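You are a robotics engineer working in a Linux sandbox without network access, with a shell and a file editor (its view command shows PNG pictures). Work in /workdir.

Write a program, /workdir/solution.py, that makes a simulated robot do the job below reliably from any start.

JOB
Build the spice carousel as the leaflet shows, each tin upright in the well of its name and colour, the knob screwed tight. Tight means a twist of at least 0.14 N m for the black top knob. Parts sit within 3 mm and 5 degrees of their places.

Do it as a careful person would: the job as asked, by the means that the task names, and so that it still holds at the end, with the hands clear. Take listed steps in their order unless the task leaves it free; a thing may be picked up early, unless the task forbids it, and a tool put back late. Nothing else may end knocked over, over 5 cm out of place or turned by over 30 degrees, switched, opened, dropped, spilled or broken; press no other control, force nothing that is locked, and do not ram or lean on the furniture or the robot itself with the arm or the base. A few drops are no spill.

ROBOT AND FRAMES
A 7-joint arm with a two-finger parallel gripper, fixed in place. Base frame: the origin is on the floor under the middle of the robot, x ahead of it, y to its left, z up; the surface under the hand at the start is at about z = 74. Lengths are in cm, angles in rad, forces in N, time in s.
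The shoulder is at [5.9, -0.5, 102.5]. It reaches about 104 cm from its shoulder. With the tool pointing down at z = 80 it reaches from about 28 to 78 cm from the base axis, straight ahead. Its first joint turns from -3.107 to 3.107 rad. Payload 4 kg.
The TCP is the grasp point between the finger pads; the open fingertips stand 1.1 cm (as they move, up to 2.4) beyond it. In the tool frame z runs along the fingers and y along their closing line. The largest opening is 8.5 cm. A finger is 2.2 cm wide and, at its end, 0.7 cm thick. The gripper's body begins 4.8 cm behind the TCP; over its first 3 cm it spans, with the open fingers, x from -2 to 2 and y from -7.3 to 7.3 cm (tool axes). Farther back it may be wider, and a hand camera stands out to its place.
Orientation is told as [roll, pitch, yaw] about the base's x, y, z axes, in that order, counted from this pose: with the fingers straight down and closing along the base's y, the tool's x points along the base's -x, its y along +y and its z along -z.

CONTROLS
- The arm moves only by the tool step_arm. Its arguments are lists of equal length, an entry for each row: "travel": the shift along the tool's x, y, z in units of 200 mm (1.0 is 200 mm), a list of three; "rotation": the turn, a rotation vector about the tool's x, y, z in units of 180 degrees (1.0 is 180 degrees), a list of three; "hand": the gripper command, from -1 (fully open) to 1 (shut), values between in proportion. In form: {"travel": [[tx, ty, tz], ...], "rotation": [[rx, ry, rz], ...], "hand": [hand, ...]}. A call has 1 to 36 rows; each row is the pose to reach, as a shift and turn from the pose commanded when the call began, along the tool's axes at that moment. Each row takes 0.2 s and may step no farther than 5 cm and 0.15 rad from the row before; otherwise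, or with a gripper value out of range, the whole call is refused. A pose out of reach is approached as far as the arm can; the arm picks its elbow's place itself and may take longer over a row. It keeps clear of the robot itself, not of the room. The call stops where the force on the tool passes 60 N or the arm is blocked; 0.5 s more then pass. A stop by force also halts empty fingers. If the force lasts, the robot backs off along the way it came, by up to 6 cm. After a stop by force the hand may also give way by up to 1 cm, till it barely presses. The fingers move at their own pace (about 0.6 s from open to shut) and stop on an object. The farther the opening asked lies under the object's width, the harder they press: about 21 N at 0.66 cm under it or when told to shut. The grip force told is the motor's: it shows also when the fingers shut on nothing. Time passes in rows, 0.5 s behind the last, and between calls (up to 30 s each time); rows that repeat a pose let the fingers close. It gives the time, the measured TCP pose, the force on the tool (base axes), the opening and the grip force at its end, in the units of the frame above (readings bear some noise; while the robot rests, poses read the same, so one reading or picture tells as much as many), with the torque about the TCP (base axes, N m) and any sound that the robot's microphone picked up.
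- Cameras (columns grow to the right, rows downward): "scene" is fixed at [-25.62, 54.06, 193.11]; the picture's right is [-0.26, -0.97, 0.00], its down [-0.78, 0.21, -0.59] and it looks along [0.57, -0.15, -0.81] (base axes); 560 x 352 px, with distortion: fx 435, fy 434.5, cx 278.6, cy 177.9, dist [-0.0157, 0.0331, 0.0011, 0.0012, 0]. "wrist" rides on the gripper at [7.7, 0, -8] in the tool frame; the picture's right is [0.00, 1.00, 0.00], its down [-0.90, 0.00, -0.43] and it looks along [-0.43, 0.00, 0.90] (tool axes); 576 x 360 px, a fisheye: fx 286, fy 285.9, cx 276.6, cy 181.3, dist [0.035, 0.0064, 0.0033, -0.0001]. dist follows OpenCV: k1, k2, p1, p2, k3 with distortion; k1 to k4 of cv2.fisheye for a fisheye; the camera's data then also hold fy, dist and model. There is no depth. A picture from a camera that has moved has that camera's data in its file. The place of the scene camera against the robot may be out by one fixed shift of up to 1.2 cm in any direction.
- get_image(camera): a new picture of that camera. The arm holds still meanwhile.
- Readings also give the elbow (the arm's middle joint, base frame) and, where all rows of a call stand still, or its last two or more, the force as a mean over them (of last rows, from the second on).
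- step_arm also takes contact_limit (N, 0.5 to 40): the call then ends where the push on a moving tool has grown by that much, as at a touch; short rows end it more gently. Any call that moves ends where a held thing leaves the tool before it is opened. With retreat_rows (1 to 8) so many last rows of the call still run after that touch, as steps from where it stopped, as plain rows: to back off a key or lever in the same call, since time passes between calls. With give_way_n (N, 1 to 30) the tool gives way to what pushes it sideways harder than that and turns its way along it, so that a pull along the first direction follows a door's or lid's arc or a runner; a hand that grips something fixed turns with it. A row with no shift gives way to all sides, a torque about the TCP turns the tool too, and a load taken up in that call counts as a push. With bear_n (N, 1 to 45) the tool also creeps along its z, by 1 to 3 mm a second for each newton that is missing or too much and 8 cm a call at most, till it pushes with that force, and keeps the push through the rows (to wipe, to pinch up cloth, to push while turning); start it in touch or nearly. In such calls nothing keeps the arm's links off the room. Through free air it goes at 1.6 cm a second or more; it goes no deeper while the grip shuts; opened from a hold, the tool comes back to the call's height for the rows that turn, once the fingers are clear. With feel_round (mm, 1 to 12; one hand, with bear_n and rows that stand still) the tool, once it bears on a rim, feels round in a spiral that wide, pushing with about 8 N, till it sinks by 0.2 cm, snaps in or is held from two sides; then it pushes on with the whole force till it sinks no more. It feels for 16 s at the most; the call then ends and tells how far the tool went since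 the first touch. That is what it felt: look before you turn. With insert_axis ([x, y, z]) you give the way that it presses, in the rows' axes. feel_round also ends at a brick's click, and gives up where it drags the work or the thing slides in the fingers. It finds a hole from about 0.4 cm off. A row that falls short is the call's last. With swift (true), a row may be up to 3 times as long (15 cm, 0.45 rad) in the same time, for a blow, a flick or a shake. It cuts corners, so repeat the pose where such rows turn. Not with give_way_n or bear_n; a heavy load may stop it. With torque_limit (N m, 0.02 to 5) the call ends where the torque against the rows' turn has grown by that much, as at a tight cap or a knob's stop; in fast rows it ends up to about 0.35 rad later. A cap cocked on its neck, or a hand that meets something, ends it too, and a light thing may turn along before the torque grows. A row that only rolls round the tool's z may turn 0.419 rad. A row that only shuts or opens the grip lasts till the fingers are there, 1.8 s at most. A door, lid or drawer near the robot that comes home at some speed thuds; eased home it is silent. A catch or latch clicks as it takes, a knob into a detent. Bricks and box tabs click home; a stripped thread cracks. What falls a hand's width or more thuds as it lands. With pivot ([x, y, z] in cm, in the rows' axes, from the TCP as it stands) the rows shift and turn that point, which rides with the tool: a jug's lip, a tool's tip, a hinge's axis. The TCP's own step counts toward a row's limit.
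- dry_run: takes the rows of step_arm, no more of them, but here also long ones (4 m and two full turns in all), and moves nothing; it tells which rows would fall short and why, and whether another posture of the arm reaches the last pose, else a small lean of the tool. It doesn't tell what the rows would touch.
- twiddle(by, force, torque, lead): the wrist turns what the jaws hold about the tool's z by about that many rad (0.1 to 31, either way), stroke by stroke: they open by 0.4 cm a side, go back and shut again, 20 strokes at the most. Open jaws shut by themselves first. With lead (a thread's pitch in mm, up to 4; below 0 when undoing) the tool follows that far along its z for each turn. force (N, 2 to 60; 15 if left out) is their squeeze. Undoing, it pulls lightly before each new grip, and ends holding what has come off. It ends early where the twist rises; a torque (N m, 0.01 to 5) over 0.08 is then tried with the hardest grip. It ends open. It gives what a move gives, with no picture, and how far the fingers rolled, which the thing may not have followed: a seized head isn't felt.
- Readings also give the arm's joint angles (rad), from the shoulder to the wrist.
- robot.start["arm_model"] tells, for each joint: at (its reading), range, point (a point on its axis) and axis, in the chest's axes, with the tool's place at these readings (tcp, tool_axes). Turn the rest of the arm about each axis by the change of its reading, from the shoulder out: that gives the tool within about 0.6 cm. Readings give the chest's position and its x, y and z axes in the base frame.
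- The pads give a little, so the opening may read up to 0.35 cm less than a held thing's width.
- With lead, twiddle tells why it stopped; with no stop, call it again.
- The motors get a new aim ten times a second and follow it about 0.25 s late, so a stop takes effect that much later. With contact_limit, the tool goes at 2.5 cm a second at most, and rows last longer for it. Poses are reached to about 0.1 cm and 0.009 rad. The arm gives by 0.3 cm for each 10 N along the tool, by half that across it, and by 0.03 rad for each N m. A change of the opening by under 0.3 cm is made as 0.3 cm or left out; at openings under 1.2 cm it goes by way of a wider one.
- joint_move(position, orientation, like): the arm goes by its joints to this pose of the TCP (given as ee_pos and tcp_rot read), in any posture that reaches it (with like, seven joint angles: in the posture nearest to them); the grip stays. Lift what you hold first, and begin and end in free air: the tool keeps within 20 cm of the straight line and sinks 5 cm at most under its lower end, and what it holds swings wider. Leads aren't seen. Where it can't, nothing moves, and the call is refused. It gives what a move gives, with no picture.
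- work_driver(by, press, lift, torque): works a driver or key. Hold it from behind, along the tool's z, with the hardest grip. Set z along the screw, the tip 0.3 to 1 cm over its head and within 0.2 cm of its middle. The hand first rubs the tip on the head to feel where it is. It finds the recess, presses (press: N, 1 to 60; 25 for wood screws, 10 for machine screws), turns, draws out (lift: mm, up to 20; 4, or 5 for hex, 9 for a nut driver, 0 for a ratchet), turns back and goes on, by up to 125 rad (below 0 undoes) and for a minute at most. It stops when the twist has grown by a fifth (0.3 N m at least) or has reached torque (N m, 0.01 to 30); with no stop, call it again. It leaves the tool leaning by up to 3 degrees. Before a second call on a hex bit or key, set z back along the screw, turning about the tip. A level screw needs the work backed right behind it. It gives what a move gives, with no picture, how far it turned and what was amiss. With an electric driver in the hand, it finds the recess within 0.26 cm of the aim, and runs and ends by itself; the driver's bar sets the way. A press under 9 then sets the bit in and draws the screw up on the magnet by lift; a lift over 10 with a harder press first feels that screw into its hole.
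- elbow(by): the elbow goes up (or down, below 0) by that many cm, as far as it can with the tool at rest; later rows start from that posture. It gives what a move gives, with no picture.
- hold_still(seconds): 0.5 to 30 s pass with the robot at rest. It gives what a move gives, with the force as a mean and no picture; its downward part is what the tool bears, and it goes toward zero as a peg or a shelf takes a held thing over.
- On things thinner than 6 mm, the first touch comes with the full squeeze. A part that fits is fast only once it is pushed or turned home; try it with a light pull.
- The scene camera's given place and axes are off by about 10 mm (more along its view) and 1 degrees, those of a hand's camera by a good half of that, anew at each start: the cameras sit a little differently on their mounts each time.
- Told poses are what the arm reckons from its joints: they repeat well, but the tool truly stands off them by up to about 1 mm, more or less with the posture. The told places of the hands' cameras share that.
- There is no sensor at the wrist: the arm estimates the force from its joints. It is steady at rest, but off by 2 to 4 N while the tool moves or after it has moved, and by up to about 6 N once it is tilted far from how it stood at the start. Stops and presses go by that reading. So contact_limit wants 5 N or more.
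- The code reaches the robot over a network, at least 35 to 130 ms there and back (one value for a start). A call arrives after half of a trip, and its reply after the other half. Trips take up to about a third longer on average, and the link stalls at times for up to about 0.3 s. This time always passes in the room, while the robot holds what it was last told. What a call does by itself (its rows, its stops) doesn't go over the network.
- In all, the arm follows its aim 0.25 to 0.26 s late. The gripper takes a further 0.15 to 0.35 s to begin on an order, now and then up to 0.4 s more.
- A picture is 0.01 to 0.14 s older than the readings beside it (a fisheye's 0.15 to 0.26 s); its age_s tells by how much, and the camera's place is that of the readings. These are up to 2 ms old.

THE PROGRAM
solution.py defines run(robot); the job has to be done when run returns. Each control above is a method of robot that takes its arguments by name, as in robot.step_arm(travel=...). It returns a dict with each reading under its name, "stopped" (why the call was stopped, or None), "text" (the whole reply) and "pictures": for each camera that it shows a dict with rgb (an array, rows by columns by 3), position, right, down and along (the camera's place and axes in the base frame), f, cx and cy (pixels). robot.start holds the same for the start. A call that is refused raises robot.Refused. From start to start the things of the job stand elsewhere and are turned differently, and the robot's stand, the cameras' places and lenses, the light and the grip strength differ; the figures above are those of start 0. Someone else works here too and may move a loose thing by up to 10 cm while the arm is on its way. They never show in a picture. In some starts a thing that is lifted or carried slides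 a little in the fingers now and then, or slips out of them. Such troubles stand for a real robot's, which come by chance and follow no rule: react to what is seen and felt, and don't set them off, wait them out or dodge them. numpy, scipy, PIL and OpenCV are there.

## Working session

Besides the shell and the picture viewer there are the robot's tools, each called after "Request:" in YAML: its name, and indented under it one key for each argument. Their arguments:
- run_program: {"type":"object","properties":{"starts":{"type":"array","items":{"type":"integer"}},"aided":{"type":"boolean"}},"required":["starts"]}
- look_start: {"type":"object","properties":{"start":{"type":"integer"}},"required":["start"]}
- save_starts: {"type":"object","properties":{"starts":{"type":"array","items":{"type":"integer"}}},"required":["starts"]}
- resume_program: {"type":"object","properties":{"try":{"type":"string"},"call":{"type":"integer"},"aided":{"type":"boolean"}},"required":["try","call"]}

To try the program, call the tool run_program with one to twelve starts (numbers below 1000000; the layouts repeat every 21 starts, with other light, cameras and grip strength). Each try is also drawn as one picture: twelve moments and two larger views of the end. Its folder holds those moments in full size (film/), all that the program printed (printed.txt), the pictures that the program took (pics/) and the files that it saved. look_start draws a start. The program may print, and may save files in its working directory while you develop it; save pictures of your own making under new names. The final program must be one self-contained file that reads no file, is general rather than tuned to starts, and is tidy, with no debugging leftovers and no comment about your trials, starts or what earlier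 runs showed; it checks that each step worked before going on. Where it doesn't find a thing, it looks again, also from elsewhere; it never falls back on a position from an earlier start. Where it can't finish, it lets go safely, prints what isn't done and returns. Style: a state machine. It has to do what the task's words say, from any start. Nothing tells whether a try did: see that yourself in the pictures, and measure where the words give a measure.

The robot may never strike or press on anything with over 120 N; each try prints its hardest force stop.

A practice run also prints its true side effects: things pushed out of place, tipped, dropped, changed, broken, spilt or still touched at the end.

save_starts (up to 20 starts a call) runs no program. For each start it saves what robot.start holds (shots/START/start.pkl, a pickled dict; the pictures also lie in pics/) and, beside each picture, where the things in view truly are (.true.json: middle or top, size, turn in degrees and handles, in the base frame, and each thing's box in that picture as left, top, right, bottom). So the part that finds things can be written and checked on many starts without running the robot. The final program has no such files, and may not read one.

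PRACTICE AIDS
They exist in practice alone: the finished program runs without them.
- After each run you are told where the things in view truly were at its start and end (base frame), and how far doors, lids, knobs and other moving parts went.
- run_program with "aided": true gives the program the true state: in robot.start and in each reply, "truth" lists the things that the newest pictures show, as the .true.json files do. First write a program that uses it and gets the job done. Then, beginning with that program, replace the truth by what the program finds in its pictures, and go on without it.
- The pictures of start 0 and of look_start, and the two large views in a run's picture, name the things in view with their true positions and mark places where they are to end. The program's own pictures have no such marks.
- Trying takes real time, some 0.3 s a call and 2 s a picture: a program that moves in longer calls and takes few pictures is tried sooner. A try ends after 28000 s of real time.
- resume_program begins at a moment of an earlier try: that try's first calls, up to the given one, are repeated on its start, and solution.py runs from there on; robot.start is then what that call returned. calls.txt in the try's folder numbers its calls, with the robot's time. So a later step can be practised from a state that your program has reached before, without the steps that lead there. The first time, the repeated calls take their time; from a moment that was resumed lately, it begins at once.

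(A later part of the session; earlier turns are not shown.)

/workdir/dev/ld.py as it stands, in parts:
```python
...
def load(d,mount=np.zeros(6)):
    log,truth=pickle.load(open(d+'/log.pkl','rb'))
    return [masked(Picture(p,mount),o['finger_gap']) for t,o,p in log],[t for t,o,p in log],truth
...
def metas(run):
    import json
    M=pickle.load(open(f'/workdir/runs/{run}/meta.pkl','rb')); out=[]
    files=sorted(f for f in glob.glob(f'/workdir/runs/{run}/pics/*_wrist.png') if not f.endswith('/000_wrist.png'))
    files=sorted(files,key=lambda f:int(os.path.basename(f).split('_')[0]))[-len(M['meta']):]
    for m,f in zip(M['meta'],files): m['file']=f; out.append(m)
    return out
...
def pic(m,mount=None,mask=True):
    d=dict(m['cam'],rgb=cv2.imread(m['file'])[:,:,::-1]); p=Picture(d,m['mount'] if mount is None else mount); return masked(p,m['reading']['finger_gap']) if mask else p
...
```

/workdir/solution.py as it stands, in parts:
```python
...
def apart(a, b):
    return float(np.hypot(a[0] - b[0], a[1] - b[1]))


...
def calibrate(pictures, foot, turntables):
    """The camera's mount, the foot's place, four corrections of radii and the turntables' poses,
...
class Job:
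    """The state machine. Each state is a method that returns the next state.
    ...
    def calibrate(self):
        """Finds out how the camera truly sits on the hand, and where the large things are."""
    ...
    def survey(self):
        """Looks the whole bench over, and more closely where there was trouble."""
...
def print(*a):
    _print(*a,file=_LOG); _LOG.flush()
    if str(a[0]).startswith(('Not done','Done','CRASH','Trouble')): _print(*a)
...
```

```bash
cd /workdir; cat src/g_job.py; cat dev/build.py; cat dev/ld.py dev/st.py dev/show.py
```

```text
# ---------------------------------------------------------------- the job

# Where the survey looks: along and across the bench, from the foot.
SURVEY = ((20, 5), (42, 10), (42, -15), (20, -17), (0, -17), (-20, -17), (-42, -15), (-42, 10),
          (-20, 5))
SURVEY_HEIGHT = 40.0
PATIENCE = 7            # setbacks with one part before the job is given up


class Job:
    """The state machine. Each state is a method that returns the next state.

    find_foot -> calibrate -> survey -> choose -> reach -> grasp -> carry
    -> set_down | thread | seat_tin | screw_knob -> confirm -> choose ... -> inspect -> withdraw
    A state that raises Trouble leads to recover, and from there to carry or to survey.
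    """

    def __init__(self, robot):
        self.robot = robot
        self.arm = Arm(robot)
        self.bench = Bench()
        self.pilot = Pilot(self.arm, self.bench)
        self.mount = np.zeros(6)
        self.views = []             # pictures that the next survey uses as well
        self.errand = None
        self.gripping = False
        self.spot = None            # where the last trouble was, until that has been looked over
        self.dropped = None         # the part that may have ended anywhere, on the carousel too
        self.setbacks = Counter()

    # ---- looking

    def look(self, between_fingers=False):
        """A picture from where the hand is. The fingers are left out, except round a small part."""
        self.arm.follow([self.arm.aim])
        picture = Picture(self.robot.get_image(camera="wrist")["pictures"]["wrist"], self.mount)
        if not between_fingers:
            picture.hide_fingers(self.arm.opening)
        return picture

    def look_down(self, target, height=SURVEY_HEIGHT, turn=0.0):
        """A picture from above a place; after each setback it is taken from somewhere else."""
        count = sum(self.setbacks.values())
        q = self.pilot.viewpoint(target + 4 * min(count, 1) * heading(2.4 * count), height, turn)
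        if self.bench.spread is not None:
            self.pilot.travel(q)
        elif self.arm.swing(q):
            raise Trouble("stopped on the way to a view")
        return self.look()

    def sight(self, part, slack):
        """Corrects a part's pose by a look from where the hand is."""
        fit = best_fit([self.look(between_fingers=part.kind != "turntable")],
                       lambda shift: part.moved(shift).outline(), starts_round(np.zeros(3), slack))
        print("  sight", part.name, fit.pose.round(2), fit.agreeing, fit.due)  # DEV
        if fit.share < 0.3:
            raise Trouble(f"the {part.name} is not where it should be")
        seen = part.moved(fit.pose)
        part.place, part.axes = seen.place, seen.axes

    # ---- the part in the hand

    def holding(self):
        return self.gripping and self.arm.opening > self.errand.part.shape.radius

    def held(self):
        """The part in the hand, where it is now."""
        if not self.holding():
            raise Trouble(f"the {self.errand.part.name} has slipped out")
        return self.errand.hold.held(self.errand.part, self.arm.position, self.arm.axes)

    def gap(self):
        """How high the part in the hand is over its target."""
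        return self.held().place[2] - self.errand.target.place[2]

    def lower(self, gap, step, limit):
        """Lowers the part to a height over its target; tells whether it met something."""
        return self.arm.rise(gap - self.gap(), step, contact_limit=limit)

    def check_hold(self, picture):
        """Measures how the part sits in the fingers, and allows for it if it has slid down."""
        held = self.held()
        ways = np.array([self.arm.axes[:, 1], UP])
        fit = best_fit([picture], lambda shift: replace(held, place=held.place + shift @ ways).outline(),
                       [[0, -slide] for slide in (0, 0.4, 0.8, 1.2, 1.6)], spans=(0.25, 0.12))
        print("  hold", held.name, fit.pose.round(2), fit.agreeing, fit.due)  # DEV
        if fit.share < 0.3:
            return False
        shift = [np.clip(fit.pose[0], -0.15, 0.15), fit.pose[1] * (abs(fit.pose[1]) > 0.4)]
        self.errand.hold.base = self.errand.hold.base + shift @ ways @ self.arm.axes
        return True

    def let_go(self):
        """Leaves the part at its target and takes the hand straight up."""
        errand = self.errand
        errand.part.place, errand.part.axes = errand.target.place, errand.target.axes
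        if errand.target.fitted:
            errand.part.place = at_height(self.held().place, errand.target.place[2])
        self.gripping = False
        self.arm.set_opening(2 * errand.part.shape.radius + SLACK)
        self.arm.rise(max(errand.leave.rise, 5))

    # ---- states that find things

    def find_foot(self):
        arm = self.arm
        arm.glide(at_height(arm.position, max(arm.position[2], TABLE + 36)))
        ahead = arm.azimuth(self.robot.start["ee_pos"])
        for aside in (0, -0.5, 0.5, -1.0, 1.0, -1.6, 1.6):
            target = at_height(arm.shoulder + 46 * heading(ahead + aside), TABLE)
            foot = find_foot(self.look_down(target, 54), target, 50)
            if foot is not None:
                self.bench.foot = at_height(foot, TABLE)
                return self.calibrate
        raise Trouble("the foot is not in sight")

    def calibrate(self):
        """Finds out how the camera truly sits on the hand, and where the large things are."""
        bench = self.bench
        pictures = [self.look_down(bench.foot, turn=turn) for turn in (2.1, -2.1, 0.0)]
        poses = find_well_patterns(pictures[-1], bench.foot, 40)[:2]
        if len(poses) < 2:
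            raise Trouble("a turntable is not in sight")
        values, miss = calibrate(pictures, bench.foot[:2], poses)
        poses = values[12:].reshape(2, 3)
        matches = {(name, k): match_wells(pictures, poses[k], name) for name in WELLS for k in (0, 1)}
        pale = min((0, 1), key=lambda k: matches["pale", k][0] + matches["dark", 1 - k][0])
        for name, k in (("pale", pale), ("dark", 1 - pale)):
            table = bench.parts[name]
            table.place, table.axes = at_height(poses[k], TABLE), about_z(matches[name, k][1])
        along = bearing(poses[1 - pale] - poses[pale])
        sureness, middle, along = find_leaflet(pictures, values[6:8], along)
        print("calibrated", miss, sureness, values[:6].round(3), values[6:12].round(2), matches)  # DEV
        if miss > 0.8 or sureness < 0.3:
            raise Trouble("the views of foot, turntables and leaflet do not agree")
        self.mount, bench.foot, self.views = values[:6], at_height(values[6:], TABLE), pictures
        bench.set_leaflet(middle, along)
        return self.survey

    def survey(self):
        """Looks the whole bench over, and more closely where there was trouble."""
        bench, pictures = self.bench, list(self.views)
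        if self.spot is not None:
            pictures += [self.look_down(self.spot + 8 * heading(turn), 36) for turn in (0, 2.1, 4.2)]
            pictures.append(self.look_down(bench.foot, SURVEY_HEIGHT + 6))
        pictures += [self.look_down(bench.foot + about_z(bench.along) @ [u, v, 0]) for u, v in SURVEY]
        if self.spot is not None:
            bench.locate_carousel(pictures)
            for table in (bench.parts[name] for name in WELLS if not bench.parts[name].fitted):
                bench.locate_turntable(pictures, table, table is self.dropped)
        bench.locate(pictures, self.dropped)
        if bench.spread is None:
            bench.spread = Delaunay([part.place[:2] for part in bench.known()])
        self.views, self.spot = [], None
        missing = [part.name for part in bench.parts.values() if part.place is None]
        print("  survey", missing, self.dropped)  # DEV
        if missing and sum(self.setbacks.values()) < 2:
            raise Trouble(f"not found: {', '.join(missing)}")
        return self.choose

    # ---- states that move parts

    def choose(self):
        """Plans the next errand of the leaflet's first unfinished step."""
        if self.spot is not None:
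            return self.survey
        self.errand, parts = None, self.pending()
        if not parts:
            return self.inspect
        if parts[0].place is None:
            raise Trouble(f"the {parts[0].name} is not in sight")
        self.errand = self.pilot.errand([part for part in parts if part.place is not None])
        if self.errand is None:
            raise Trouble(f"no way to take the {parts[0].name}")
        return self.reach

    def reach(self):
        """Brings the open fingers to just above the height of the tins, over the part."""
        part, hold = self.errand.part, self.errand.hold
        self.arm.set_opening(2 * part.shape.radius + PLAY)
        self.pilot.travel(self.errand.take.above, hold.hand_on(part, HOVER))
        self.arm.glide(*hold.hand_on(part, 6.7 - part.shape.tips * part.upright), step=1.5)
        self.sight(part, 0.4)
        return self.grasp

    def grasp(self):
        arm, part, hold = self.arm, self.errand.part, self.errand.hold
        position, axes = hold.hand_on(part)
        arm.glide(at_height(position, arm.aim[0][2]), axes)
        if arm.glide(position, axes, step=1.0, contact_limit=7):
            raise Trouble("the hand met something on the way down")
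        self.sight(part, 0.2)
        position, axes = hold.hand_on(part)
        if apart(position, arm.position) > 0.15:
            arm.glide(position, axes)
        hold.base = (part.place - arm.position) @ arm.axes * [1, 0, 1]
        arm.set_opening(0)
        if abs(arm.opening - 2 * part.shape.radius + 0.05) > 0.35:
            raise Trouble("the grip missed")
        self.gripping = True
        if arm.rise(HOVER):
            raise Trouble(f"stopped in lifting: {arm.reading['stopped']}")
        return self.carry

    def carry(self):
        """Brings the part to just over its target, and aims it by a look at both."""
        bench, errand = self.bench, self.errand
        part, target, hold, leave = errand.part, errand.target, errand.hold, errand.leave
        self.pilot.travel(leave.above, hold.hand_on(target, leave.rise), (part, hold))
        picture = self.look(between_fingers=part.kind != "turntable")
        square = self.check_hold(picture)
        if not target.fitted:
            return self.set_down
        if not square:
            raise Trouble(f"the {part.name} sits askew in the fingers")
        picture.hide_fingers(self.arm.opening)
        fit = bench.fit_carousel([picture.without(self.held().bodies(0.15))])
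        print("  carousel", (fit.pose - bench.carousel_pose()).round(2), fit.agreeing, fit.due)  # DEV
        if fit.due > 40:
            if fit.share < 0.25:
                raise Trouble("the carousel is not where it was")
            bench.move_carousel(fit.pose)
        target.place = bench.goal(part).place
        self.arm.glide(*hold.hand_on(target, leave.rise - 0.5))
        return {"tin": self.seat_tin, "knob": self.screw_knob}.get(part.kind, self.thread)

    def set_down(self):
        self.lower(-0.6, 1.0, 6)
        print("  set", round(self.gap(), 2))  # DEV
        if self.gap() > 1.5:
            self.spot = at_height(self.arm.position, TABLE)
        self.let_go()
        return self.choose

    def thread(self):
        """Lowers a bored part over the post and down to its seat."""
        if self.lower(POST_TOP - 1.8 - self.errand.target.place[2], 0.3, 6) and self.holding():
            self.arm.feel_for_hole()
            if self.held().place[2] > POST_TOP - 0.4:
                raise Trouble("the bore did not find the post")
        if self.gap() > 0.3:
            self.lower(-0.7, 0.6, 9)
        print("  seated", round(self.gap(), 2))  # DEV
        if not -0.55 < self.gap() < 1.0:
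            raise Trouble(f"the {self.errand.part.name} did not come to rest on its seat")
        self.let_go()
        return self.confirm

    def seat_tin(self):
        if not self.lower(2.0, 1.0, 7):
            self.lower(-0.3, 0.3, 6)
        print("  seated", round(self.gap(), 2))  # DEV
        if 0.45 < self.gap() < 1.6:
            self.arm.feel_for_hole()
            print("  felt", round(self.gap(), 2))  # DEV
        if self.gap() > 0.45:
            raise Trouble("the tin did not go into its well")
        self.let_go()
        return self.confirm

    def screw_knob(self):
        """Starts the knob on its thread, tries it with a pull, and only then screws it tight."""
        arm = self.arm
        self.lower(0.0, 0.3, 6)
        arm.feel_for_hole()
        arm.roll(1.5)
        caught = arm.rise(1.0, 0.15, contact_limit=8)
        print("  caught", caught, round(self.gap(), 2))  # DEV
        if not caught or self.gap() > THREAD_LENGTH + 0.8:
            arm.roll(-1.5)
            raise Trouble("the knob did not catch the thread")
        arm.rise(-0.15)
        self.errand.part.place = at_height(self.held().place, SEATS["knob"])
        self.gripping = False
        return self.tighten

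    def tighten(self):
        """Turns the knob until the twist stands at once, on a fresh grip, at the torque asked for."""
        arm = self.arm
        for _ in range(8):
            arm.note(self.robot.twiddle(by=25, force=20, torque=TIGHT, lead=10 * THREAD_PITCH))
            if "torque" in (arm.reading["stopped"] or "") and arm.reading["fingers rolled"] < 0.5:
                arm.set_opening(2 * SHAPES["knob"].radius + PLAY)
                arm.rise(5)
                return self.confirm
        raise Trouble("the knob does not come tight")

    def confirm(self):
        """Checks that the part has stayed in its place, now that the hand has left it."""
        bench, part = self.bench, self.errand.part
        left = part.place
        self.sight(part, 0.3)
        if apart(part.place, left) > 0.6:
            raise Trouble(f"the {part.name} has not stayed in its place")
        pose, part.fitted = bench.carousel_pose(), True
        if part.kind == "tin":
            drag = left - bench.goal(part).place
            pose[:2] += drag[:2] * (np.linalg.norm(drag) > 0.3)
        else:
            pose = [*(left + part.place)[:2] / 2, part.spin if part.kind == "turntable" else pose[2]]
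        bench.move_carousel(pose)
        return self.choose

    def inspect(self):
        """A last look from above at the finished carousel."""
        pictures = [self.look_down(self.bench.foot + 6 * heading(turn), SURVEY_HEIGHT + 6)
                    for turn in (0, 2.1, 4.2)]
        self.bench.locate_carousel(pictures)
        if self.pending():
            raise Trouble("a well is empty")
        return self.withdraw

    # ---- states that deal with trouble

    def pending(self):
        """The parts that the first unfinished step still lacks."""
        steps = ([self.bench.parts[name] for name in step if not self.bench.parts[name].fitted]
                 for step in STEPS)
        return next((parts for parts in steps if parts), [])

    def recover(self):
        """Gets the hand clear. A part that is still held is tried once more, then put back."""
        arm, errand = self.arm, self.errand
        self.spot = at_height(arm.position, TABLE)
        if self.holding():
            near = apart(self.held().place, errand.target.place) < 3
            arm.rise(max(errand.leave.rise - self.gap(), 0) if near else 3)
            if self.setbacks[errand.part.name] % 2:
                self.spot = None
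            else:
                errand.target, errand.leave = copy(errand.part), errand.take
            return self.carry
        if errand:
            self.dropped = errand.part
            if self.gripping:
                errand.part.place, self.gripping = None, False
            arm.set_opening(max(arm.opening, 2 * errand.part.shape.radius) + SLACK)
        near_post = self.bench.foot is not None and apart(arm.position, self.bench.foot) < 15
        arm.rise(max((POST_TOP + 8 if near_post else TABLE + 14) - arm.position[2], 0))
        self.errand = None
        return self.survey if self.mount.any() else self.find_foot

    def withdraw(self):
        """Sets down what is still held, takes the hand clear and tells what is not done."""
        arm = self.arm
        if self.holding():
            arm.rise(TABLE - self.held().lowest - 0.5, 1.0, contact_limit=6)
            arm.set_opening(arm.opening + SLACK)
        arm.rise(max(POST_TOP + 10 - arm.position[2], 0))
        undone = [name for step in STEPS for name in step if not self.bench.parts[name].fitted]
        print(f"Not done: {', '.join(undone)} not fitted." if undone else "Done: the carousel is built.")

    def run(self, state):
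        while state:
            try:
                state = state()
            except (Trouble, self.robot.Refused) as trouble:
                print(f"Trouble in {state.__name__}: {trouble}.")
                subject = self.errand.part.name if self.errand else "bench"
                self.setbacks[subject] += 1
                if state == self.withdraw:
                    return
                state = self.recover if self.setbacks[subject] < PATIENCE else self.withdraw


def run(robot):
    job = Job(robot)
    job.run(job.find_foot)
"""build.py final | dev [hook.py] [--resume RUN CALL]"""
import sys,glob,pickle,zlib,base64
src=''.join(open(f).read() for f in sorted(glob.glob('/workdir/src/*.py')))
a=sys.argv[1:]
if a[0]=='dev':
    src=src.replace('state = state()\n','state = self.step(state)\n')
    src+=open('/workdir/dev/spy.py').read()
    if '--resume' in a:
        i=a.index('--resume'); st=pickle.load(open(f'/workdir/runs/{a[i+1]}/meta.pkl','rb'))['states'][int(a[i+2])]
        print('resume in state',st[1]); src+='\n_RESUME=%r\n'%base64.b64encode(zlib.compress(pickle.dumps(st))).decode(); a=a[:i]
    for h in a[1:]: src+='\n'+open(h).read()
else: src=''.join(l for l in src.splitlines(True) if not l.rstrip().endswith('# DEV'))
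open('/workdir/solution.py','w').write(src); compile(src,'solution.py','exec')
import glob,pickle,time,os,sys
import numpy as np
np.set_printoptions(precision=2,suppress=True,linewidth=170)
for f in sorted(glob.glob('/workdir/src/*.py')): exec(compile(open(f).read(),f,'exec'))
def load(d,mount=np.zeros(6)):
    log,truth=pickle.load(open(d+'/log.pkl','rb'))
    return [masked(Picture(p,mount),o['finger_gap']) for t,o,p in log],[t for t,o,p in log],truth
def u8(I): return np.clip(I,0,255).astype(np.uint8)[:,:,::-1].copy()
def sheet(ims,n,name='a'):
    ims=list(ims)
    while len(ims)%n: ims.append(np.zeros_like(ims[0]))
    cv2.imwrite(f'/workdir/v/{name}.png',np.vstack([np.hstack(ims[i:i+n]) for i in range(0,len(ims),n)]))
def metas(run):
    import json
    M=pickle.load(open(f'/workdir/runs/{run}/meta.pkl','rb')); out=[]
    files=sorted(f for f in glob.glob(f'/workdir/runs/{run}/pics/*_wrist.png') if not f.endswith('/000_wrist.png'))
    files=sorted(files,key=lambda f:int(os.path.basename(f).split('_')[0]))[-len(M['meta']):]
    for m,f in zip(M['meta'],files): m['file']=f; out.append(m)
    return out
def masked(p,g): p.hide_fingers(g); return p
def pic(m,mount=None,mask=True):
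    d=dict(m['cam'],rgb=cv2.imread(m['file'])[:,:,::-1]); p=Picture(d,m['mount'] if mount is None else mount); return masked(p,m['reading']['finger_gap']) if mask else p
def tool(m): return np.array(m['reading']['ee_pos']),Rotation.from_euler('xyz',m['reading']['tcp_rot']).as_matrix()@AT_REST
def shown(m):
    I=cv2.imread(m['file']); cv2.putText(I,'%d %s %s'%(m['n'],m['state'],m['part']),(4,16),0,.55,(0,255,255),2); return I
def draw(I,p,c,col=(0,0,255),k=1,o=(0,0)):
    for q in p.pixels(c.centre+c.radius*heading(np.linspace(0,6.283,40))@c.axes.T): cv2.circle(I,tuple(((q-o+.5)*k-.5).round().astype(int)),1 if k>1 else 0,col,-1)
exec(open('/workdir/dev/ld.py').read())
_src=open('/workdir/dev/spy.py').read(); exec(_src[_src.index('def _build'):_src.index('_RESUME=None')])
class FakeRobot:
    class Refused(Exception): pass
def state(run,n):
    M=pickle.load(open(f'/workdir/runs/{run}/meta.pkl','rb')); d,name,cmd,n,model=M['states'][n]
    r=FakeRobot(); start=pickle.load(open('/workdir/shots/%d/start.pkl'%(int(run.split('start')[1])%21),'rb')); r.start=dict(start,**model)
    j=Job(r); j.__dict__.update(_build(d,j,{})); j.pilot=Pilot(j.arm,j.bench)
    ms=[m for m in M['meta'] if m['n']<=n]; j.arm.note(ms[-1]['reading']); return j
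exec(open('/workdir/dev/ld.py').read())
ms=metas(sys.argv[1]); a,b=int(sys.argv[2]),int(sys.argv[3]); k=float(sys.argv[4]) if len(sys.argv)>4 else 1
ims=[cv2.resize(shown(m),None,fx=k,fy=k,interpolation=cv2.INTER_AREA) for m in ms if a<=m['n']<=b]
sheet(ims,min(len(ims),int(3/k)))
```

```bash
cd /workdir; cat dev/spy.py; ls dev runs; ls runs/017_start4 | head; cat dev/simplan.py
```

```text
# ======== development hooks ========
import pickle as _pk, time as _tm, base64 as _b64, zlib as _zl, traceback as _tb
_LOG=open('log.txt','w'); _print=print
def print(*a):
    _print(*a,file=_LOG); _LOG.flush()
    if str(a[0]).startswith(('Not done','Done','CRASH','Trouble')): _print(*a)
np.set_printoptions(precision=2,suppress=True,linewidth=170)
class _Spy:
    def __init__(s,r,n=0): s.r=r; s.start=r.start; s.Refused=r.Refused; s.n=n; s.meta=[]; s.job=None; s.state=''; s.truths=[]
    def __getattr__(s,name):
        f=getattr(s.r,name)
        def call(**k):
            t=_tm.time()
            try: o=f(**k)
            except s.r.Refused as e:
                print('   #%d REFUSED'%s.n,name,str(e)[:200]); raise
            s.n+=1
            if 'truth' in o: s.truths.append((s.n,o['truth']))
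            if name=='get_image':
                j=s.job; e=j.errand
                s.meta.append(dict(n=s.n,state=s.state,part=e and e.part.name,hold=e and (e.hold.base.copy(),e.hold.axes.copy()),place=e and e.part.place,axes=e and e.part.axes,reading={a:b for a,b in j.arm.reading.items() if a not in('pictures','truth','arm_model')},mount=j.mount,foot=j.bench.foot,parts={p.name:(p.place,p.axes,p.fitted) for p in j.bench.parts.values()},cam={a:b for a,b in o['pictures'][k['camera']].items() if a!='rgb'}))
                print('   #%d picture'%s.n)
            else:
                opt={a:b for a,b in k.items() if a not in('travel','rotation','hand','position','orientation','like','insert_axis')}
                if opt or o['stopped'] or name!='step_arm':
                    txt=' | '.join(l for l in o['text'].split('\n') if not l.startswith(('clock','ee_pos','tcp_rot','force:','moment:','finger_','joint angles','elbow','chest','truth','joints allow')))
                    print('   #%d'%s.n,name,opt or '','t%.0f'%o['clock'],np.array(o['ee_pos']),'F',np.round(o['force'],1),'gap',o['finger_gap'],txt.replace('the force on the tool changed by as much as was asked; the commanded pose now lies on the row\'s line, as far along as the tool got','TOUCH')[:420])
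            return o
        return call
def _dump(j,state):
    d={k:v for k,v in j.__dict__.items() if k not in('robot','arm','pilot','views')}
    return _pk.dumps((_plain(d),state.__name__,j.arm.command,j.robot.n))
def _plain(v):
    if type(v).__name__ in('Part','Bench','Hold','Errand','Way'): return ('@',type(v).__name__,_plain(v.__dict__),id(v))
    if isinstance(v,Counter): return v
    if isinstance(v,Delaunay): return ('@','Delaunay',v.points)
    if isinstance(v,dict): return {k:_plain(x) for k,x in v.items() if k!='views'}
    if isinstance(v,list): return [_plain(x) for x in v]
    if callable(v): return ('@','state',v.__name__)
    return v
def _build(v,j,memo):
    if isinstance(v,Counter): return v
    if isinstance(v,tuple) and len(v)>=3 and isinstance(v[0],str) and v[0]=='@':
        if v[1]=='Delaunay': return Delaunay(v[2])
        if v[1]=='state': return getattr(j,v[2])
        if v[3] in memo: return memo[v[3]]
        o=Bench() if v[1]=='Bench' else object.__new__(globals()[v[1]]); o.__dict__.update(_build(v[2],j,memo))
        memo[v[3]]=o
        return o
    if isinstance(v,dict): return {k:_build(x,j,memo) for k,x in v.items()}
    if isinstance(v,list): return [_build(x,j,memo) for x in v]
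    return v
_RESUME=None
_HOOK=None
def run(robot):
    spy=_Spy(robot); t0=_tm.time(); states={}
    if _RESUME:
        d,name,cmd,n,model=_pk.loads(_zl.decompress(_b64.b64decode(_RESUME)))
        spy.start=dict(spy.start); spy.start.update(model); spy.n=n
    j=Job(spy); spy.job=j; first=j.find_foot
    if _RESUME:
        j.__dict__.update(_build(d,j,{})); j.pilot=Pilot(j.arm,j.bench); j.arm.command=cmd; first=getattr(j,name); j.views=[]
        spy.n-=1; j.arm.note(spy.hold_still(seconds=.5))
    model={k:spy.start[k] for k in('arm_model','chest position')}
    def step(state):
        spy.state=state.__name__; e=j.errand
        print('== %s after #%d'%(state.__name__,spy.n),(e.part.name,round(np.degrees(np.arctan2(e.hold.axes[0,2],-e.hold.axes[2,2]))),'' if e.target.fitted else 'ferry') if e and state.__name__!='choose' else '','%.0fs'%(_tm.time()-t0))
        states[spy.n]=_pk.loads(_dump(j,state))+(model,)
        if _HOOK:
            r=_HOOK(j,state)
            if r is not False: return r
        return state()
    j.step=step
    try: j.run(first)
    except Exception: print('CRASH',_tb.format_exc()[-1500:])
    print('Done in %.0f s, %d calls, fitted %d'%(_tm.time()-t0,spy.n,sum(p.fitted for p in j.bench.parts.values())))
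    _pk.dump(dict(meta=spy.meta,states=states,truths=spy.truths),open('meta.pkl','wb'))
dev:
arm0.py
base.py
build.py
collect.py
exp1.py
exp2.py
hand.py
kin.py
ld.py
show.py
simplan.py
slides.py
spy.py
st.py
vis0.py

runs:
003_start0
004_start12
005_start12
006_start12
007_start1
008_start0
008_start1
008_start3
008_start4
008_start7
008_start9
009_start9
010_start9
011_start5
012_start20
013_start1
013_start9
014_start0
014_start3
015_start0
015_start3
016_start0
016_start3
017_start3
017_start4
018_start4
019_start4
020_start4
021_start4
calls.txt
film
film.png
log.txt
meta.pkl
pics
printed.txt
solution.py
exec(open('/workdir/dev/ld.py').read())
class R: start=pickle.load(open('/workdir/shots/0/start.pkl','rb'))
def simulate(B,verbose=True):
    A=Arm(R); Pl=Pilot(A,B); out=[]
    B.spread=Delaunay([p.place[:2] for p in B.known()]); q=Pl.viewpoint(B.foot,40)
    for step in STEPS:
        while True:
            todo=[B.parts[n] for n in step if not B.parts[n].fitted]
            if not todo: break
            t0=time.time(); e=Pl.errand(todo)
            if e is None:
                out.append('NONE:'+','.join(p.name for p in todo))
                for p in todo: p.place=B.goal(p); p.fitted=True
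                break
            r=apart(e.part.place,A.shoulder)
            r0=Pl.route(q,e.take.above,2*e.part.shape.radius+PLAY); r1=Pl.route(e.take.above,e.leave.above,2*e.part.shape.radius,(e.part,e.hold)); q=e.leave.above
            out.append('%s(r%d)%s L%d %.1f/%.1f %s,%d'%(e.part.name[:5],r,'' if e.stopover is None else '>F',round(np.degrees(e.hold.lean)),e.take.room,e.leave.room,len(r0) if r0 else 'NOROUTE',len(r1)))
            if e.stopover is not None: e.part.place=e.stopover
            else: e.part.place=B.goal(e.part); e.part.fitted=True
            e.part.spin+=e.leave.yaw-e.take.yaw
            if time.time()-t0>2.5: out[-1]+=' [%ds]'%(time.time()-t0)
    return out
if __name__=='__main__':
    for d,B in pickle.load(open('/tmp/BB.pkl','rb')).items():
        t=time.time(); print(d,'foot r',round(apart(B.foot,[6,0])),'; '.join(simulate(B)),'%.0fs'%(time.time()-t))
```

```bash
cd /workdir; python3 dev/build.py final; python3 -m pyflakes solution.py 2>&1 | head; cat > /tmp/t1.py <<'E'
exec(open('/workdir/dev/ld.py').read())
import sys
for run in sys.argv[1:]:
    ms=metas(run); 
    cal=[m for m in ms if m['state']=='calibrate'][:3]; sur=[m for m in ms if m['state']=='survey'][:9]
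    f=[m for m in ms if m['state']=='find_foot'][-1]
    class R:
        start=pickle.load(open('/workdir/shots/%d/start.pkl'%(int(run.split('start')[1])%21),'rb'))
        class Refused(Exception): pass
    j=Job(R); j.bench.foot=cal[0]['foot']
    q=[pic(m,np.zeros(6)) for m in cal]
    j.look_down=lambda *a,**k:q.pop(0)
    t=time.time(); j.calibrate(); print('cal %.1fs'%(time.time()-t))
    q+=[pic(m,j.mount) for m in sur]
    t=time.time()
    try: j.survey()
    except Trouble as e: print(e)
    print('survey %.1fs'%(time.time()-t))
    nxt=[m for m in ms if m['n']>sur[-1]['n']]
    if nxt:
        old=nxt[0]['parts']
        print({n:round(apart(p.place,old[n][0]),2) for n,p in j.bench.parts.items() if p.place is not None and old[n][0] is not None})
    pickle.dump(j.bench,open(f'/tmp/B_{run}.pkl','wb'))
E
python3 /tmp/t1.py 017_start4 017_start3 015_start0 013_start1 013_start9 2>&1 | tail -40
```

```text
python3.13: No module named pyflakes
calibrated 0.23837739096294475 0.9394254088401794 [ 0.18 -0.28 -1.24  0.01  0.   -0.  ] [58.27 33.19  0.03  0.02  0.06  0.03] {('pale', 0): (np.float64(0.1216145141049676), np.float64(2.883154786624683)), ('pale', 1): (np.float64(0.6527339246973368), np.float64(2.88116348009022)), ('dark', 0): (np.float64(0.5793876222065298), np.float64(-0.2584378669651102)), ('dark', 1): (np.float64(0.15131394500457016), np.float64(2.88116348009022))}
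cal 1.1s
  survey [] None
survey 15.9s
{'first ring': 0.0, 'pale': 0.08, 'sleeve': 0.0, 'second ring': 0.12, 'dark': 0.09, 'collar': 0.0, 'knob': 0.18, 'caraway': 0.0, 'mace': 0.0, 'nutmeg': 0.0, 'fennel': 0.18, 'turmeric': 0.0, 'chilli': 0.0, 'mustard': 0.12, 'nigella': 0.0, 'garlic': 0.0, 'cardamom': 0.0, 'ginger': 0.0, 'sumac': 0.0}
calibrated 0.22868250741529886 0.9814167618751526 [-0.07 -0.16  0.    0.    0.   -0.  ] [43.28 19.73 -0.   -0.04  0.06  0.  ] {('pale', 0): (np.float64(0.09156967024463304), np.float64(2.918470112600941)), ('pale', 1): (np.float64(0.6143619653466081), np.float64(-2.3532162767218434)), ('dark', 0): (np.float64(0.5558063083858712), np.float64(-0.22312254098885198)), ('dark', 1): (np.float64(0.11230488947734892), np.float64(2.8827714792611454))}
cal 1.0s
  survey [] None
survey 16.0s
{'first ring': 0.0, 'pale': 0.02, 'sleeve': 0.0, 'second ring': 0.0, 'dark': 0.02, 'collar': 0.0, 'knob': 0.12, 'caraway': 0.0, 'mace': 0.12, 'nutmeg': 0.0, 'fennel': 0.0, 'turmeric': 0.12, 'chilli': 0.0, 'mustard': 0.0, 'nigella': 0.0, 'garlic': 0.0, 'cardamom': 0.0, 'ginger': 0.0, 'sumac': 0.0}
calibrated 0.3176791565216329 0.8733804821968079 [ 1.11  0.22 -0.14  0.   -0.    0.  ] [58.22 33.87  0.05  0.02  0.05  0.03] {('pale', 0): (np.float64(0.12393926635671297), np.float64(2.8452186475730796)), ('pale', 1): (np.float64(0.6404240362103238), np.float64(2.887284102186518)), ('dark', 0): (np.float64(0.5573703090903297), np.float64(1.7980210963764813)), ('dark', 1): (np.float64(0.15427993115043956), np.float64(2.887284102186518))}
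cal 1.0s
  survey [] None
survey 16.7s
{'first ring': 0.12, 'pale': 0.01, 'sleeve': 0.0, 'second ring': 0.0, 'dark': 0.01, 'collar': 0.0, 'knob': 0.18, 'caraway': 0.12, 'mace': 0.12, 'nutmeg': 0.0, 'fennel': 0.12, 'turmeric': 0.0, 'chilli': 0.13, 'mustard': 0.0, 'nigella': 0.12, 'garlic': 0.0, 'cardamom': 0.0, 'ginger': 0.0, 'sumac': 0.0}
calibrated 0.22115450085099658 0.9652804732322693 [ 0.11  0.35 -1.03  0.   -0.01 -0.  ] [ 42.21 -23.83   0.01   0.01   0.07   0.01] {('pale', 0): (np.float64(0.0896621873595521), np.float64(1.3565404823730285)), ('pale', 1): (np.float64(0.6505842789054201), np.float64(2.305187659934192)), ('dark', 0): (np.float64(0.5836510552123414), np.float64(1.3565404823730285)), ('dark', 1): (np.float64(0.11102263660359118), np.float64(1.2579901087375935))}
cal 1.0s
  survey [] None
survey 17.5s
{'first ring': 0.0, 'pale': 0.0, 'sleeve': 0.0, 'second ring': 0.0, 'dark': 0.01, 'collar': 0.13, 'knob': 0.0, 'caraway': 0.18, 'mace': 0.13, 'nutmeg': 0.12, 'fennel': 0.13, 'turmeric': 0.13, 'chilli': 0.0, 'mustard': 0.0, 'nigella': 0.0, 'garlic': 0.12, 'cardamom': 0.12, 'ginger': 0.0, 'sumac': 0.0}
calibrated 0.22621107389654563 0.9266495108604431 [ 0.15 -0.11 -1.33  0.01 -0.   -0.01] [55.36 31.4   0.01  0.01  0.06  0.05] {('pale', 0): (np.float64(0.14519281164973183), np.float64(2.886800677226983)), ('pale', 1): (np.float64(0.6263449256273207), np.float64(-0.2625688618947737)), ('dark', 0): (np.float64(0.564660610981665), np.float64(-0.25479197636281015)), ('dark', 1): (np.float64(0.15950822116864566), np.float64(2.879023791695019))}
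cal 1.0s
  survey [] None
survey 17.1s
{'first ring': 52.89, 'pale': 0.01, 'sleeve': 0.0, 'second ring': 52.89, 'dark': 0.01, 'collar': 0.0, 'knob': 0.0, 'caraway': 0.0, 'mace': 0.0, 'nutmeg': 0.12, 'fennel': 0.0, 'turmeric': 0.13, 'chilli': 0.0, 'mustard': 0.12, 'nigella': 0.0, 'garlic': 0.12, 'cardamom': 0.13, 'ginger': 0.12, 'sumac': 0.0}
```

```bash
cd /workdir; python3 dev/build.py dev
```

```text
(no output)
```

Request:
run_program:
  starts: [3,4]
  aided: true

```text
start 3: the program ran to its end; ended at 1025 s after 507 calls; force stops 0; side effects: none; picture: runs/022_start3/film.png
truly, at the start (base frame, cm): carousel foot middle [43.3, 19.8, 84.3], turned -40.0 degrees; chilli tin middle [70.8, -14.9, 76.7], turned 134.0 degrees; turmeric tin middle [5.0, 53.5, 76.7], turned -123.0 degrees; fennel tin middle [67.4, -9.2, 76.7], turned -180.0 degrees; nutmeg tin middle [17.1, 39.0, 76.7], turned -145.0 degrees; mace tin middle [21.6, 57.3, 76.7], turned -118.0 degrees; caraway tin middle [55.8, 7.5, 76.7], turned -32.0 degrees; pale wooden turntable middle [35.6, 44.9, 75.8], turned -43.0 degrees; white bearing ring middle [45.3, 60.0, 74.5], turned 113.0 degrees; sumac tin middle [16.1, 30.4, 76.7], turned -38.0 degrees; ginger tin middle [57.3, -0.3, 76.7], turned -129.0 degrees; cardamom tin middle [31.3, 31.0, 76.7], turned 38.0 degrees; garlic tin middle [82.4, 11.2, 76.7], turned -65.0 degrees; nigella tin middle [54.7, -9.7, 76.7], turned -35.0 degrees; mustard tin middle [15.8, 50.0, 76.7], turned -15.0 degrees; dark wooden turntable middle [67.7, 17.2, 75.8], turned -45.0 degrees
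truly, at the end (base frame, cm): carousel foot middle [43.3, 19.8, 84.3], turned -40.0 degrees; turmeric tin middle [39.1, 15.8, 80.9], turned 161.0 degrees; fennel tin middle [44.7, 14.1, 80.8], turned -90.0 degrees; nutmeg tin middle [48.9, 18.1, 80.8], turned 87.0 degrees; pale wooden turntable middle [43.3, 19.8, 79.3], turned -106.0 degrees; sumac tin middle [39.7, 15.4, 91.2], turned -120.0 degrees; ginger tin middle [45.4, 14.3, 91.2], turned -62.0 degrees; cardamom tin middle [49.0, 18.9, 91.2], turned -97.0 degrees; garlic tin middle [47.0, 24.3, 91.2], turned -43.0 degrees; nigella tin middle [41.2, 25.2, 91.2], turned 47.0 degrees; mustard tin middle [37.6, 20.8, 91.2], turned -63.0 degrees; dark wooden turntable middle [43.3, 19.8, 89.7], turned -39.0 degrees; brass collar middle [43.3, 19.8, 92.5], turned -106.0 degrees; black top knob middle [43.3, 19.8, 95.3], turned 70.0 degrees
Trouble in carry: no free path.
Done: the carousel is built.
Done in 841 s, 507 calls, fitted 19

start 4: the program ran to its end; ended at 410 s after 254 calls; force stops 0; side effects: none; picture: runs/022_start4/film.png
truly, at the start (base frame, cm): carousel foot middle [58.2, 33.3, 84.3], turned 48.0 degrees; chilli tin middle [85.8, -9.0, 76.7], turned -18.0 degrees; turmeric tin middle [27.7, 55.8, 76.7], turned -92.0 degrees; fennel tin middle [76.8, -8.0, 76.7], turned -151.0 degrees; nutmeg tin middle [20.9, 59.7, 76.7], turned -159.0 degrees; mace tin middle [19.7, 40.6, 76.7], turned -164.0 degrees; caraway tin middle [74.6, -16.0, 76.7], turned -94.0 degrees; pale wooden turntable middle [43.8, 48.1, 75.8], turned -45.0 degrees; white bearing ring middle [44.4, 28.3, 74.5], turned 92.0 degrees; sumac tin middle [30.3, 37.1, 76.7], turned -115.0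 degrees; ginger tin middle [71.1, -2.3, 76.7], turned -142.0 degrees; cardamom tin middle [22.5, 47.5, 76.7], turned -154.0 degrees; garlic tin middle [62.9, -7.5, 76.7], turned 66.0 degrees; nigella tin middle [81.0, 8.1, 76.7], turned -39.0 degrees; mustard tin middle [9.9, 58.2, 76.7], turned 164.0 degrees; dark wooden turntable middle [72.1, 19.8, 75.8], turned -45.0 degrees
truly, at the end (base frame, cm): carousel foot middle [58.2, 33.3, 84.3], turned 48.0 degrees; chilli tin middle [85.8, -9.0, 76.7], turned -18.0 degrees; turmeric tin middle [27.7, 55.8, 76.7], turned -92.0 degrees; fennel tin middle [76.8, -8.0, 76.7], turned -151.0 degrees; nutmeg tin middle [16.7, 64.7, 76.7], turned -158.0 degrees; mace tin middle [63.2, 36.3, 80.8], turned 125.0 degrees; caraway tin middle [58.1, 39.1, 80.8], turned -67.0 degrees; pale wooden turntable middle [58.2, 33.3, 79.3], turned -118.0 degrees; sumac tin middle [30.3, 37.1, 76.7], turned -115.0 degrees; ginger tin middle [71.1, -2.3, 76.7], turned -142.0 degrees; cardamom tin middle [22.5, 47.5, 76.7], turned -154.0 degrees; garlic tin middle [62.9, -7.5, 76.7], turned 66.0 degrees; nigella tin middle [81.0, 8.1, 76.7], turned -39.0 degrees; mustard tin middle [9.9, 58.2, 76.7], turned 164.0 degrees; dark wooden turntable middle [72.1, 19.8, 75.8], turned -45.0 degrees; white bearing ring middle [44.0, 19.7, 74.5], turned -136.0 degrees
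Trouble in carry: the pale sits askew in the fingers.
Trouble in carry: the pale sits askew in the fingers.
Trouble in reach: the nutmeg is not where it should be.
CRASH Traceback (most recent call last):
  File "solution.py", line 1634, in run
    try: j.run(first)
         ~~~~~^^^^^^^
  File "solution.py", line 1546, in run
    state = self.step(state)
  File "solution.py", line 1632, in step
    return state()
  File "solution.py", line 1340, in survey
    bench.locate_turntable(pictures, table, table is self.dropped)
    ~~~~~~~~~~~~~~~~~~~~~~^^^^^^^^^^^^^^^^^^^^^^^^^^^^^^^^^^^^^^^^
  File "solution.py", line 871, in locate_turntable
    pose = self.find_turntable(pictures, table.name, near, within)
  File "solution.py", line 843, in find_turntable
    for pose in find_well_patterns(views[0], near, within, near[2], self.parts[name].fitted):
                ~~~~~~~~~~~~~~~~~~^^^^^^^^^^^^^^^^^^^^^^^^^^^^^^^^^^^^^^^^^^^^^^^^^^^^^^^^^^
  File "solution.py", line 542, in find_well_patterns
    heights = [1.2] + [WELL_FLOOR + SHAPES["tin"].height] * filled
                      ~~~~~~~~~~~~~~~~~~~~~~~~~~~~~~~~~~~~^~~~~~~~
TypeError: can't multiply sequence by non-int of type 'numpy.bool'

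Done in 312 s, 251 calls, fitted 4
```

```bash
cd /workdir; grep -v picture runs/022_start4/log.txt | cut -c1-220 | sed -n 1,140p
```

```text
== find_foot after #0  0s
   #2 joint_move  t8 [ 29.78  33.96 117.88] F [-1.1  0.6 -0.2] gap 8.52 
== calibrate after #4  5s
   #5 joint_move  t16 [ 60.26  27.81 105.22] F [-0.2  2.7  3.1] gap 8.52 
   #8 joint_move  t30 [ 53.97  37.68 105.19] F [-0.8  0.   1.3] gap 8.52 
   #11 joint_move  t38 [ 52.88  30.05 103.91] F [ 0.6 -0.2  0.9] gap 8.52 
calibrated 0.24370725554818307 0.9428779482841492 [ 0.16 -0.3  -1.22  0.01  0.   -0.  ] [58.27 33.2   0.02  0.01  0.06  0.04] {('pale', 0): (np.float64(0.12232336049771342), np.float64(2.883285741812797)), ('pale', 1): (
== survey after #13  20s
   #14 joint_move  t43 [ 72.34  22.42 103.81] F [-2.1  1.2  1. ] gap 8.52 
   #17 joint_move  t46 [ 85.45  11.71 103.09] F [-1.3  1.2  3.3] gap 8.52 
   #20 joint_move  t49 [ 75.64  -5.33 103.85] F [-0.1  0.8  1.3] gap 8.52 
   #23 joint_move  t52 [ 57.65   6.67 103.82] F [0.8 1.4 0.1] gap 8.52 
   #26 joint_move  t54 [ 42.97  18.44 103.88] F [1.9 1.6 0.6] gap 8.52 
   #29 joint_move  t57 [ 29.13  29.85 103.87] F [1.5 0.4 0. ] gap 8.52 
   #32 joint_move  t60 [ 15.71  44.93 103.83] F [2.1 1.1 0.4] gap 8.52 
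   #35 joint_move  t64 [ 31.42  64.07 103.81] F [-1.3  0.3  0.1] gap 8.52 
   #38 joint_move  t66 [ 43.59  46.56 103.84] F [1.6 0.5 1.1] gap 8.52 
  survey [] None
== choose after #40  57s
== reach after #40 ('first ring', 55, '') 59s
   #42 joint_move  t92 [38.6  54.91 89.18] F [-0.3  0.7  0.5] gap 5.4 
   #43 joint_move  t96 [43.73 28.21 84.4 ] F [-2.1  3.8  0. ] gap 5.4 
  sight first ring [-0.05 -0.04  0.  ] 82 82
== grasp after #46 ('first ring', 55, '') 70s
   #48 step_arm {'contact_limit': 7} t102 [43.69 28.14 76.29] F [-0.6  1.9  1. ] gap 5.4 
  sight first ring [-0.05  0.04 -0.  ] 69 81
== carry after #52 ('first ring', 55, '') 75s
   #53 joint_move  t108 [43.76 28.01 96.33] F [-3.8  0.7 -3. ] gap 3.96 
   #54 joint_move  t111 [57.63 32.92 98.94] F [-1.5  0.1  0.1] gap 3.96 
  hold first ring [ 0.08 -0.15] 43 80
  carousel [0. 0. 0.] 0 0
== thread after #57 ('first ring', 55, '') 81s
   #58 step_arm {'contact_limit': 6} t116 [57.51 33.01 95.18] F [-1.1  1.5  1. ] gap 3.96 
   #59 step_arm {'contact_limit': 9} t124 [57.58 32.98 78.81] F [-0.3  1.9  1.3] gap 3.96 stopped in row 30: TOUCH
  seated -0.01
== confirm after #61 ('first ring', 55, '') 90s
  sight first ring [ 0.07 -0.04  0.  ] 69 85
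== choose after #63  91s
== reach after #63 ('pale', 50, '') 91s
   #65 joint_move  t134 [41.31 44.76 95.25] F [-1.3  0.6  2.3] gap 3.96 
   #66 joint_move  t136 [43.17 47.09 86.22] F [0.6 1.  2.6] gap 3.96 
  sight pale [0.06 0.   0.01] 121 175
== grasp after #69 ('pale', 50, '') 96s
   #71 step_arm {'contact_limit': 7} t142 [43.22 47.08 78.23] F [-0.2  1.7  3.2] gap 3.96 
  sight pale [-0.03  0.   -0.  ] 150 208
== carry after #75 ('pale', 50, '') 101s
   #76 joint_move  t147 [43.44 46.9  92.27] F [-1.8  1.9 -3.5] gap 2.56 
   #76 REFUSED joint_move it found no way there; nothing moved
   #77 joint_move  t151 [ 56.45  42.38 101.55] F [-0.7  1.4 -4.5] gap 2.41 
   #78 joint_move  t154 [ 57.16  33.16 100.84] F [-0.2  0.1 -2.3] gap 2.41 
  hold pale [0.03 0.12] 50 230
Trouble in carry: the pale sits askew in the fingers.
== recover after #80 ('pale', 50, '') 110s
== carry after #81 ('pale', 50, '') 110s
   #82 joint_move  t157 [ 57.19  33.15 100.84] F [-0.4  0.2 -3. ] gap 2.41 
  hold pale [0.03 0.13] 51 230
Trouble in carry: the pale sits askew in the fingers.
== recover after #84 ('pale', 50, '') 112s
== carry after #85 ('pale', 50, 'ferry') 113s
   #85 REFUSED joint_move it found no way there; nothing moved
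   #86 joint_move  t162 [ 56.21  42.67 101.6 ] F [-1.5 -1.7 -1.7] gap 2.41 
   #87 joint_move  t166 [43.18 47.1  92.2 ] F [-1.1  0.5 -0.4] gap 2.41 
   #88 joint_move  t167 [43.15 47.08 86.21] F [1.  0.8 0.6] gap 2.41 
  hold pale [0.09 0.13] 54 232
== set_down after #90 ('pale', 50, 'ferry') 122s
   #91 step_arm {'contact_limit': 6} t172 [43.29 47.15 78.23] F [-1.2 -0.8  2.4] gap 2.41 stopped in row 10: TOUCH
  set -0.01
== choose after #93  127s
== survey after #93 ('pale', 50, 'ferry') 127s
   #94 joint_move  t177 [ 44.91  48.69 101.56] F [-2.   0.  -0.3] gap 3.35 
   #95 joint_move  t182 [61.52 27.14 99.87] F [-1.3  2.1 -0.4] gap 3.35 
   #98 joint_move  t185 [49.87 33.37 99.9 ] F [ 1.4  0.8 -0.9] gap 3.35 
   #101 joint_move  t187 [49.49 20.25 99.83] F [ 0.6  1.2 -0.4] gap 3.35 
   #104 joint_move  t190 [ 54.69  26.98 109.83] F [-0.9 -0.6 -1.5] gap 3.35 
   #107 joint_move  t192 [ 72.71  18.56 103.87] F [-1.  -0.8  1. ] gap 3.35 
   #110 joint_move  t195 [ 85.73   8.13 103.13] F [ 1.3  1.4 -1.1] gap 3.35 
   #113 joint_move  t199 [ 76.07  -8.99 103.86] F [1.  0.8 1.5] gap 3.35 
   #116 joint_move  t203 [ 58.06   2.99 103.93] F [ 1.  -0.6  0.4] gap 3.35 
   #119 joint_move  t206 [ 43.27  14.66 103.91] F [ 1.9 -1.8 -0.4] gap 3.35 
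   #122 joint_move  t209 [ 29.37  26.08 103.85] F [ 2.1 -0.1 -0.4] gap 3.35 
   #125 joint_move  t212 [ 16.05  40.98 103.9 ] F [1.4 0.3 2.2] gap 3.35 
   #128 joint_move  t215 [ 31.76  60.11 103.81] F [ 0.1 -0.9  1.2] gap 3.35 
   #131 joint_move  t218 [ 43.82  42.66 103.88] F [0.5 0.3 0.9] gap 3.35 
  survey [] None
== choose after #133  158s
== reach after #133 ('pale', 50, '') 158s
   #135 joint_move  t227 [43.49 47.37 86.25] F [0.5 1.4 1.7] gap 3.96 
  sight pale [ 0.02 -0.11  0.02] 125 163
== grasp after #138 ('pale', 50, '') 163s
   #140 step_arm {'contact_limit': 7} t233 [43.55 47.26 78.26] F [-0.8  0.2  3. ] gap 3.96 
  sight pale [-0.01 -0.01 -0.  ] 140 207
== carry after #144 ('pale', 50, '') 169s
   #145 joint_move  t239 [43.63 47.1  92.16] F [ 0.1 -0.9 -1.6] gap 2.41 
   #145 REFUSED joint_move it found no way there; nothing moved
   #146 joint_move  t242 [ 56.7   42.55 101.82] F [-4.1 -0.7 -2.7] gap 2.41 
   #147 joint_move  t246 [ 57.21  33.14 100.93] F [ 1.1  0.4 -3.4] gap 2.41 
  hold pale [0.11 0.03] 138 225
  carousel [0. 0. 0.] 0 0
== thread after #150 ('pale', 50, '') 178s
   #151 step_arm {'contact_limit': 6} t250 [57.12 33.33 97.77] F [-1.9 -0.6 -0.9] gap 2.41 stopped in row 11: TOUCH
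   #152 step_arm {'bear_n': 8, 'feel_round': 5} t263 [57.14 33.35 89.88] F [-3.8  0.6  1.2] gap 2.41 mean force: [-3.24, 0.66, 0.71]
   #153 step_arm {'contact_limit': 9} t267 [57.13 33.37 81.81] F [-1.3  0.3  2.1] gap 2.41 stopped in row 16: TOUCH
  seated 0.01
== confirm after #155 ('pale', 50, '') 199s
  sight pale [ 0.09 -0.05 -0.  ] 93 123
== choose after #157  200s
== reach after #157 ('caraway', 0, '') 200s
   #159 joint_move  t279 [ 82.61  37.17 104.58] F [0.  0.8 0.2] gap 5.43 
   #160 joint_move  t282 [ 74.62 -16.29  87.66] F [1.6 1.4 1.2] gap 5.43 
  sight caraway [-0.07  0.06  0.  ] 48 48
== grasp after #163 ('caraway', 0, '') 207s
   #165 step_arm {'contact_limit': 7} t288 [ 74.54 -16.13  79.68] F [1.4 2.  2.4] gap 5.43 
  sight caraway [-0.01 -0.01 -0.  ] 46 48
== carry after #169 ('caraway', 0, '') 212s
   #170 joint_move  t294 [ 68.73 -14.89 102.69] F [0.2 1.2 0.2] gap 4.0 
   #171 joint_move  t297 [ 57.5   38.97 102.65] F [ 1.4  0.2 -0.2] gap 3.93 
   #172 joint_move  t299 [57.51 39.   90.99] F [3.3 1.4 0.4] gap 3.93 
  hold caraway [ 0.08 -0.03] 45 49
  carousel [0.01 0.02 0.  ] 164 200
== seat_tin after #175 ('caraway', 0, '') 218s
   #176 step_arm {'contact_limit': 7} t303 [57.48 39.   85.74] F [-0.7 -0.5  2. ] gap 3.93 
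   #177 step_arm {'contact_limit': 6} t306 [57.55 39.01 83.89] F [ 1.8 -0.1  4.7] gap 3.93 stopped in row 9: TOUCH
  seated 0.17
== confirm after #179 ('caraway', 0, '') 223s
  sight caraway [-0.1  -0.07 -0.  ] 40 49
== choose after #181  225s
== reach after #181 ('mace', 0, '') 225s
   #183 joint_move  t315 [19.84 40.52 87.7 ] F [0.8 1.3 2.1] gap 5.4 
  sight mace [-0.18 -0.11 -0.  ] 39 47
== grasp after #186 ('mace', 0, '') 229s
   #188 step_arm {'contact_limit': 7} t320 [19.71 40.46 79.67] F [-0.2  1.9  4.1] gap 5.4 
  sight mace [ 0.04 -0.   -0.  ] 45 47
== carry after #192 ('mace', 0, '') 235s
   #193 joint_move  t329 [62.93 36.73 96.65] F [-2.   3.3  0.5] gap 3.96 
   #194 joint_move  t330 [62.88 36.81 90.81] F [ 1.7 -0.4  1.9] gap 3.96 
  hold mace [ 0.09 -0.03] 38 48
  carousel [-0.07 -0.   -0.  ] 133 189
== seat_tin after #197 ('mace', 0, '') 242s
   #198 step_arm {'contact_limit': 7} t335 [62.82 36.87 85.65] F [0.5 0.9 3.4] gap 3.96 
   #199 step_arm {'contact_limit': 6} t337 [62.8  36.83 84.36] F [0.1 0.1 1.1] gap 3.96 stopped in row 8: TOUCH
```

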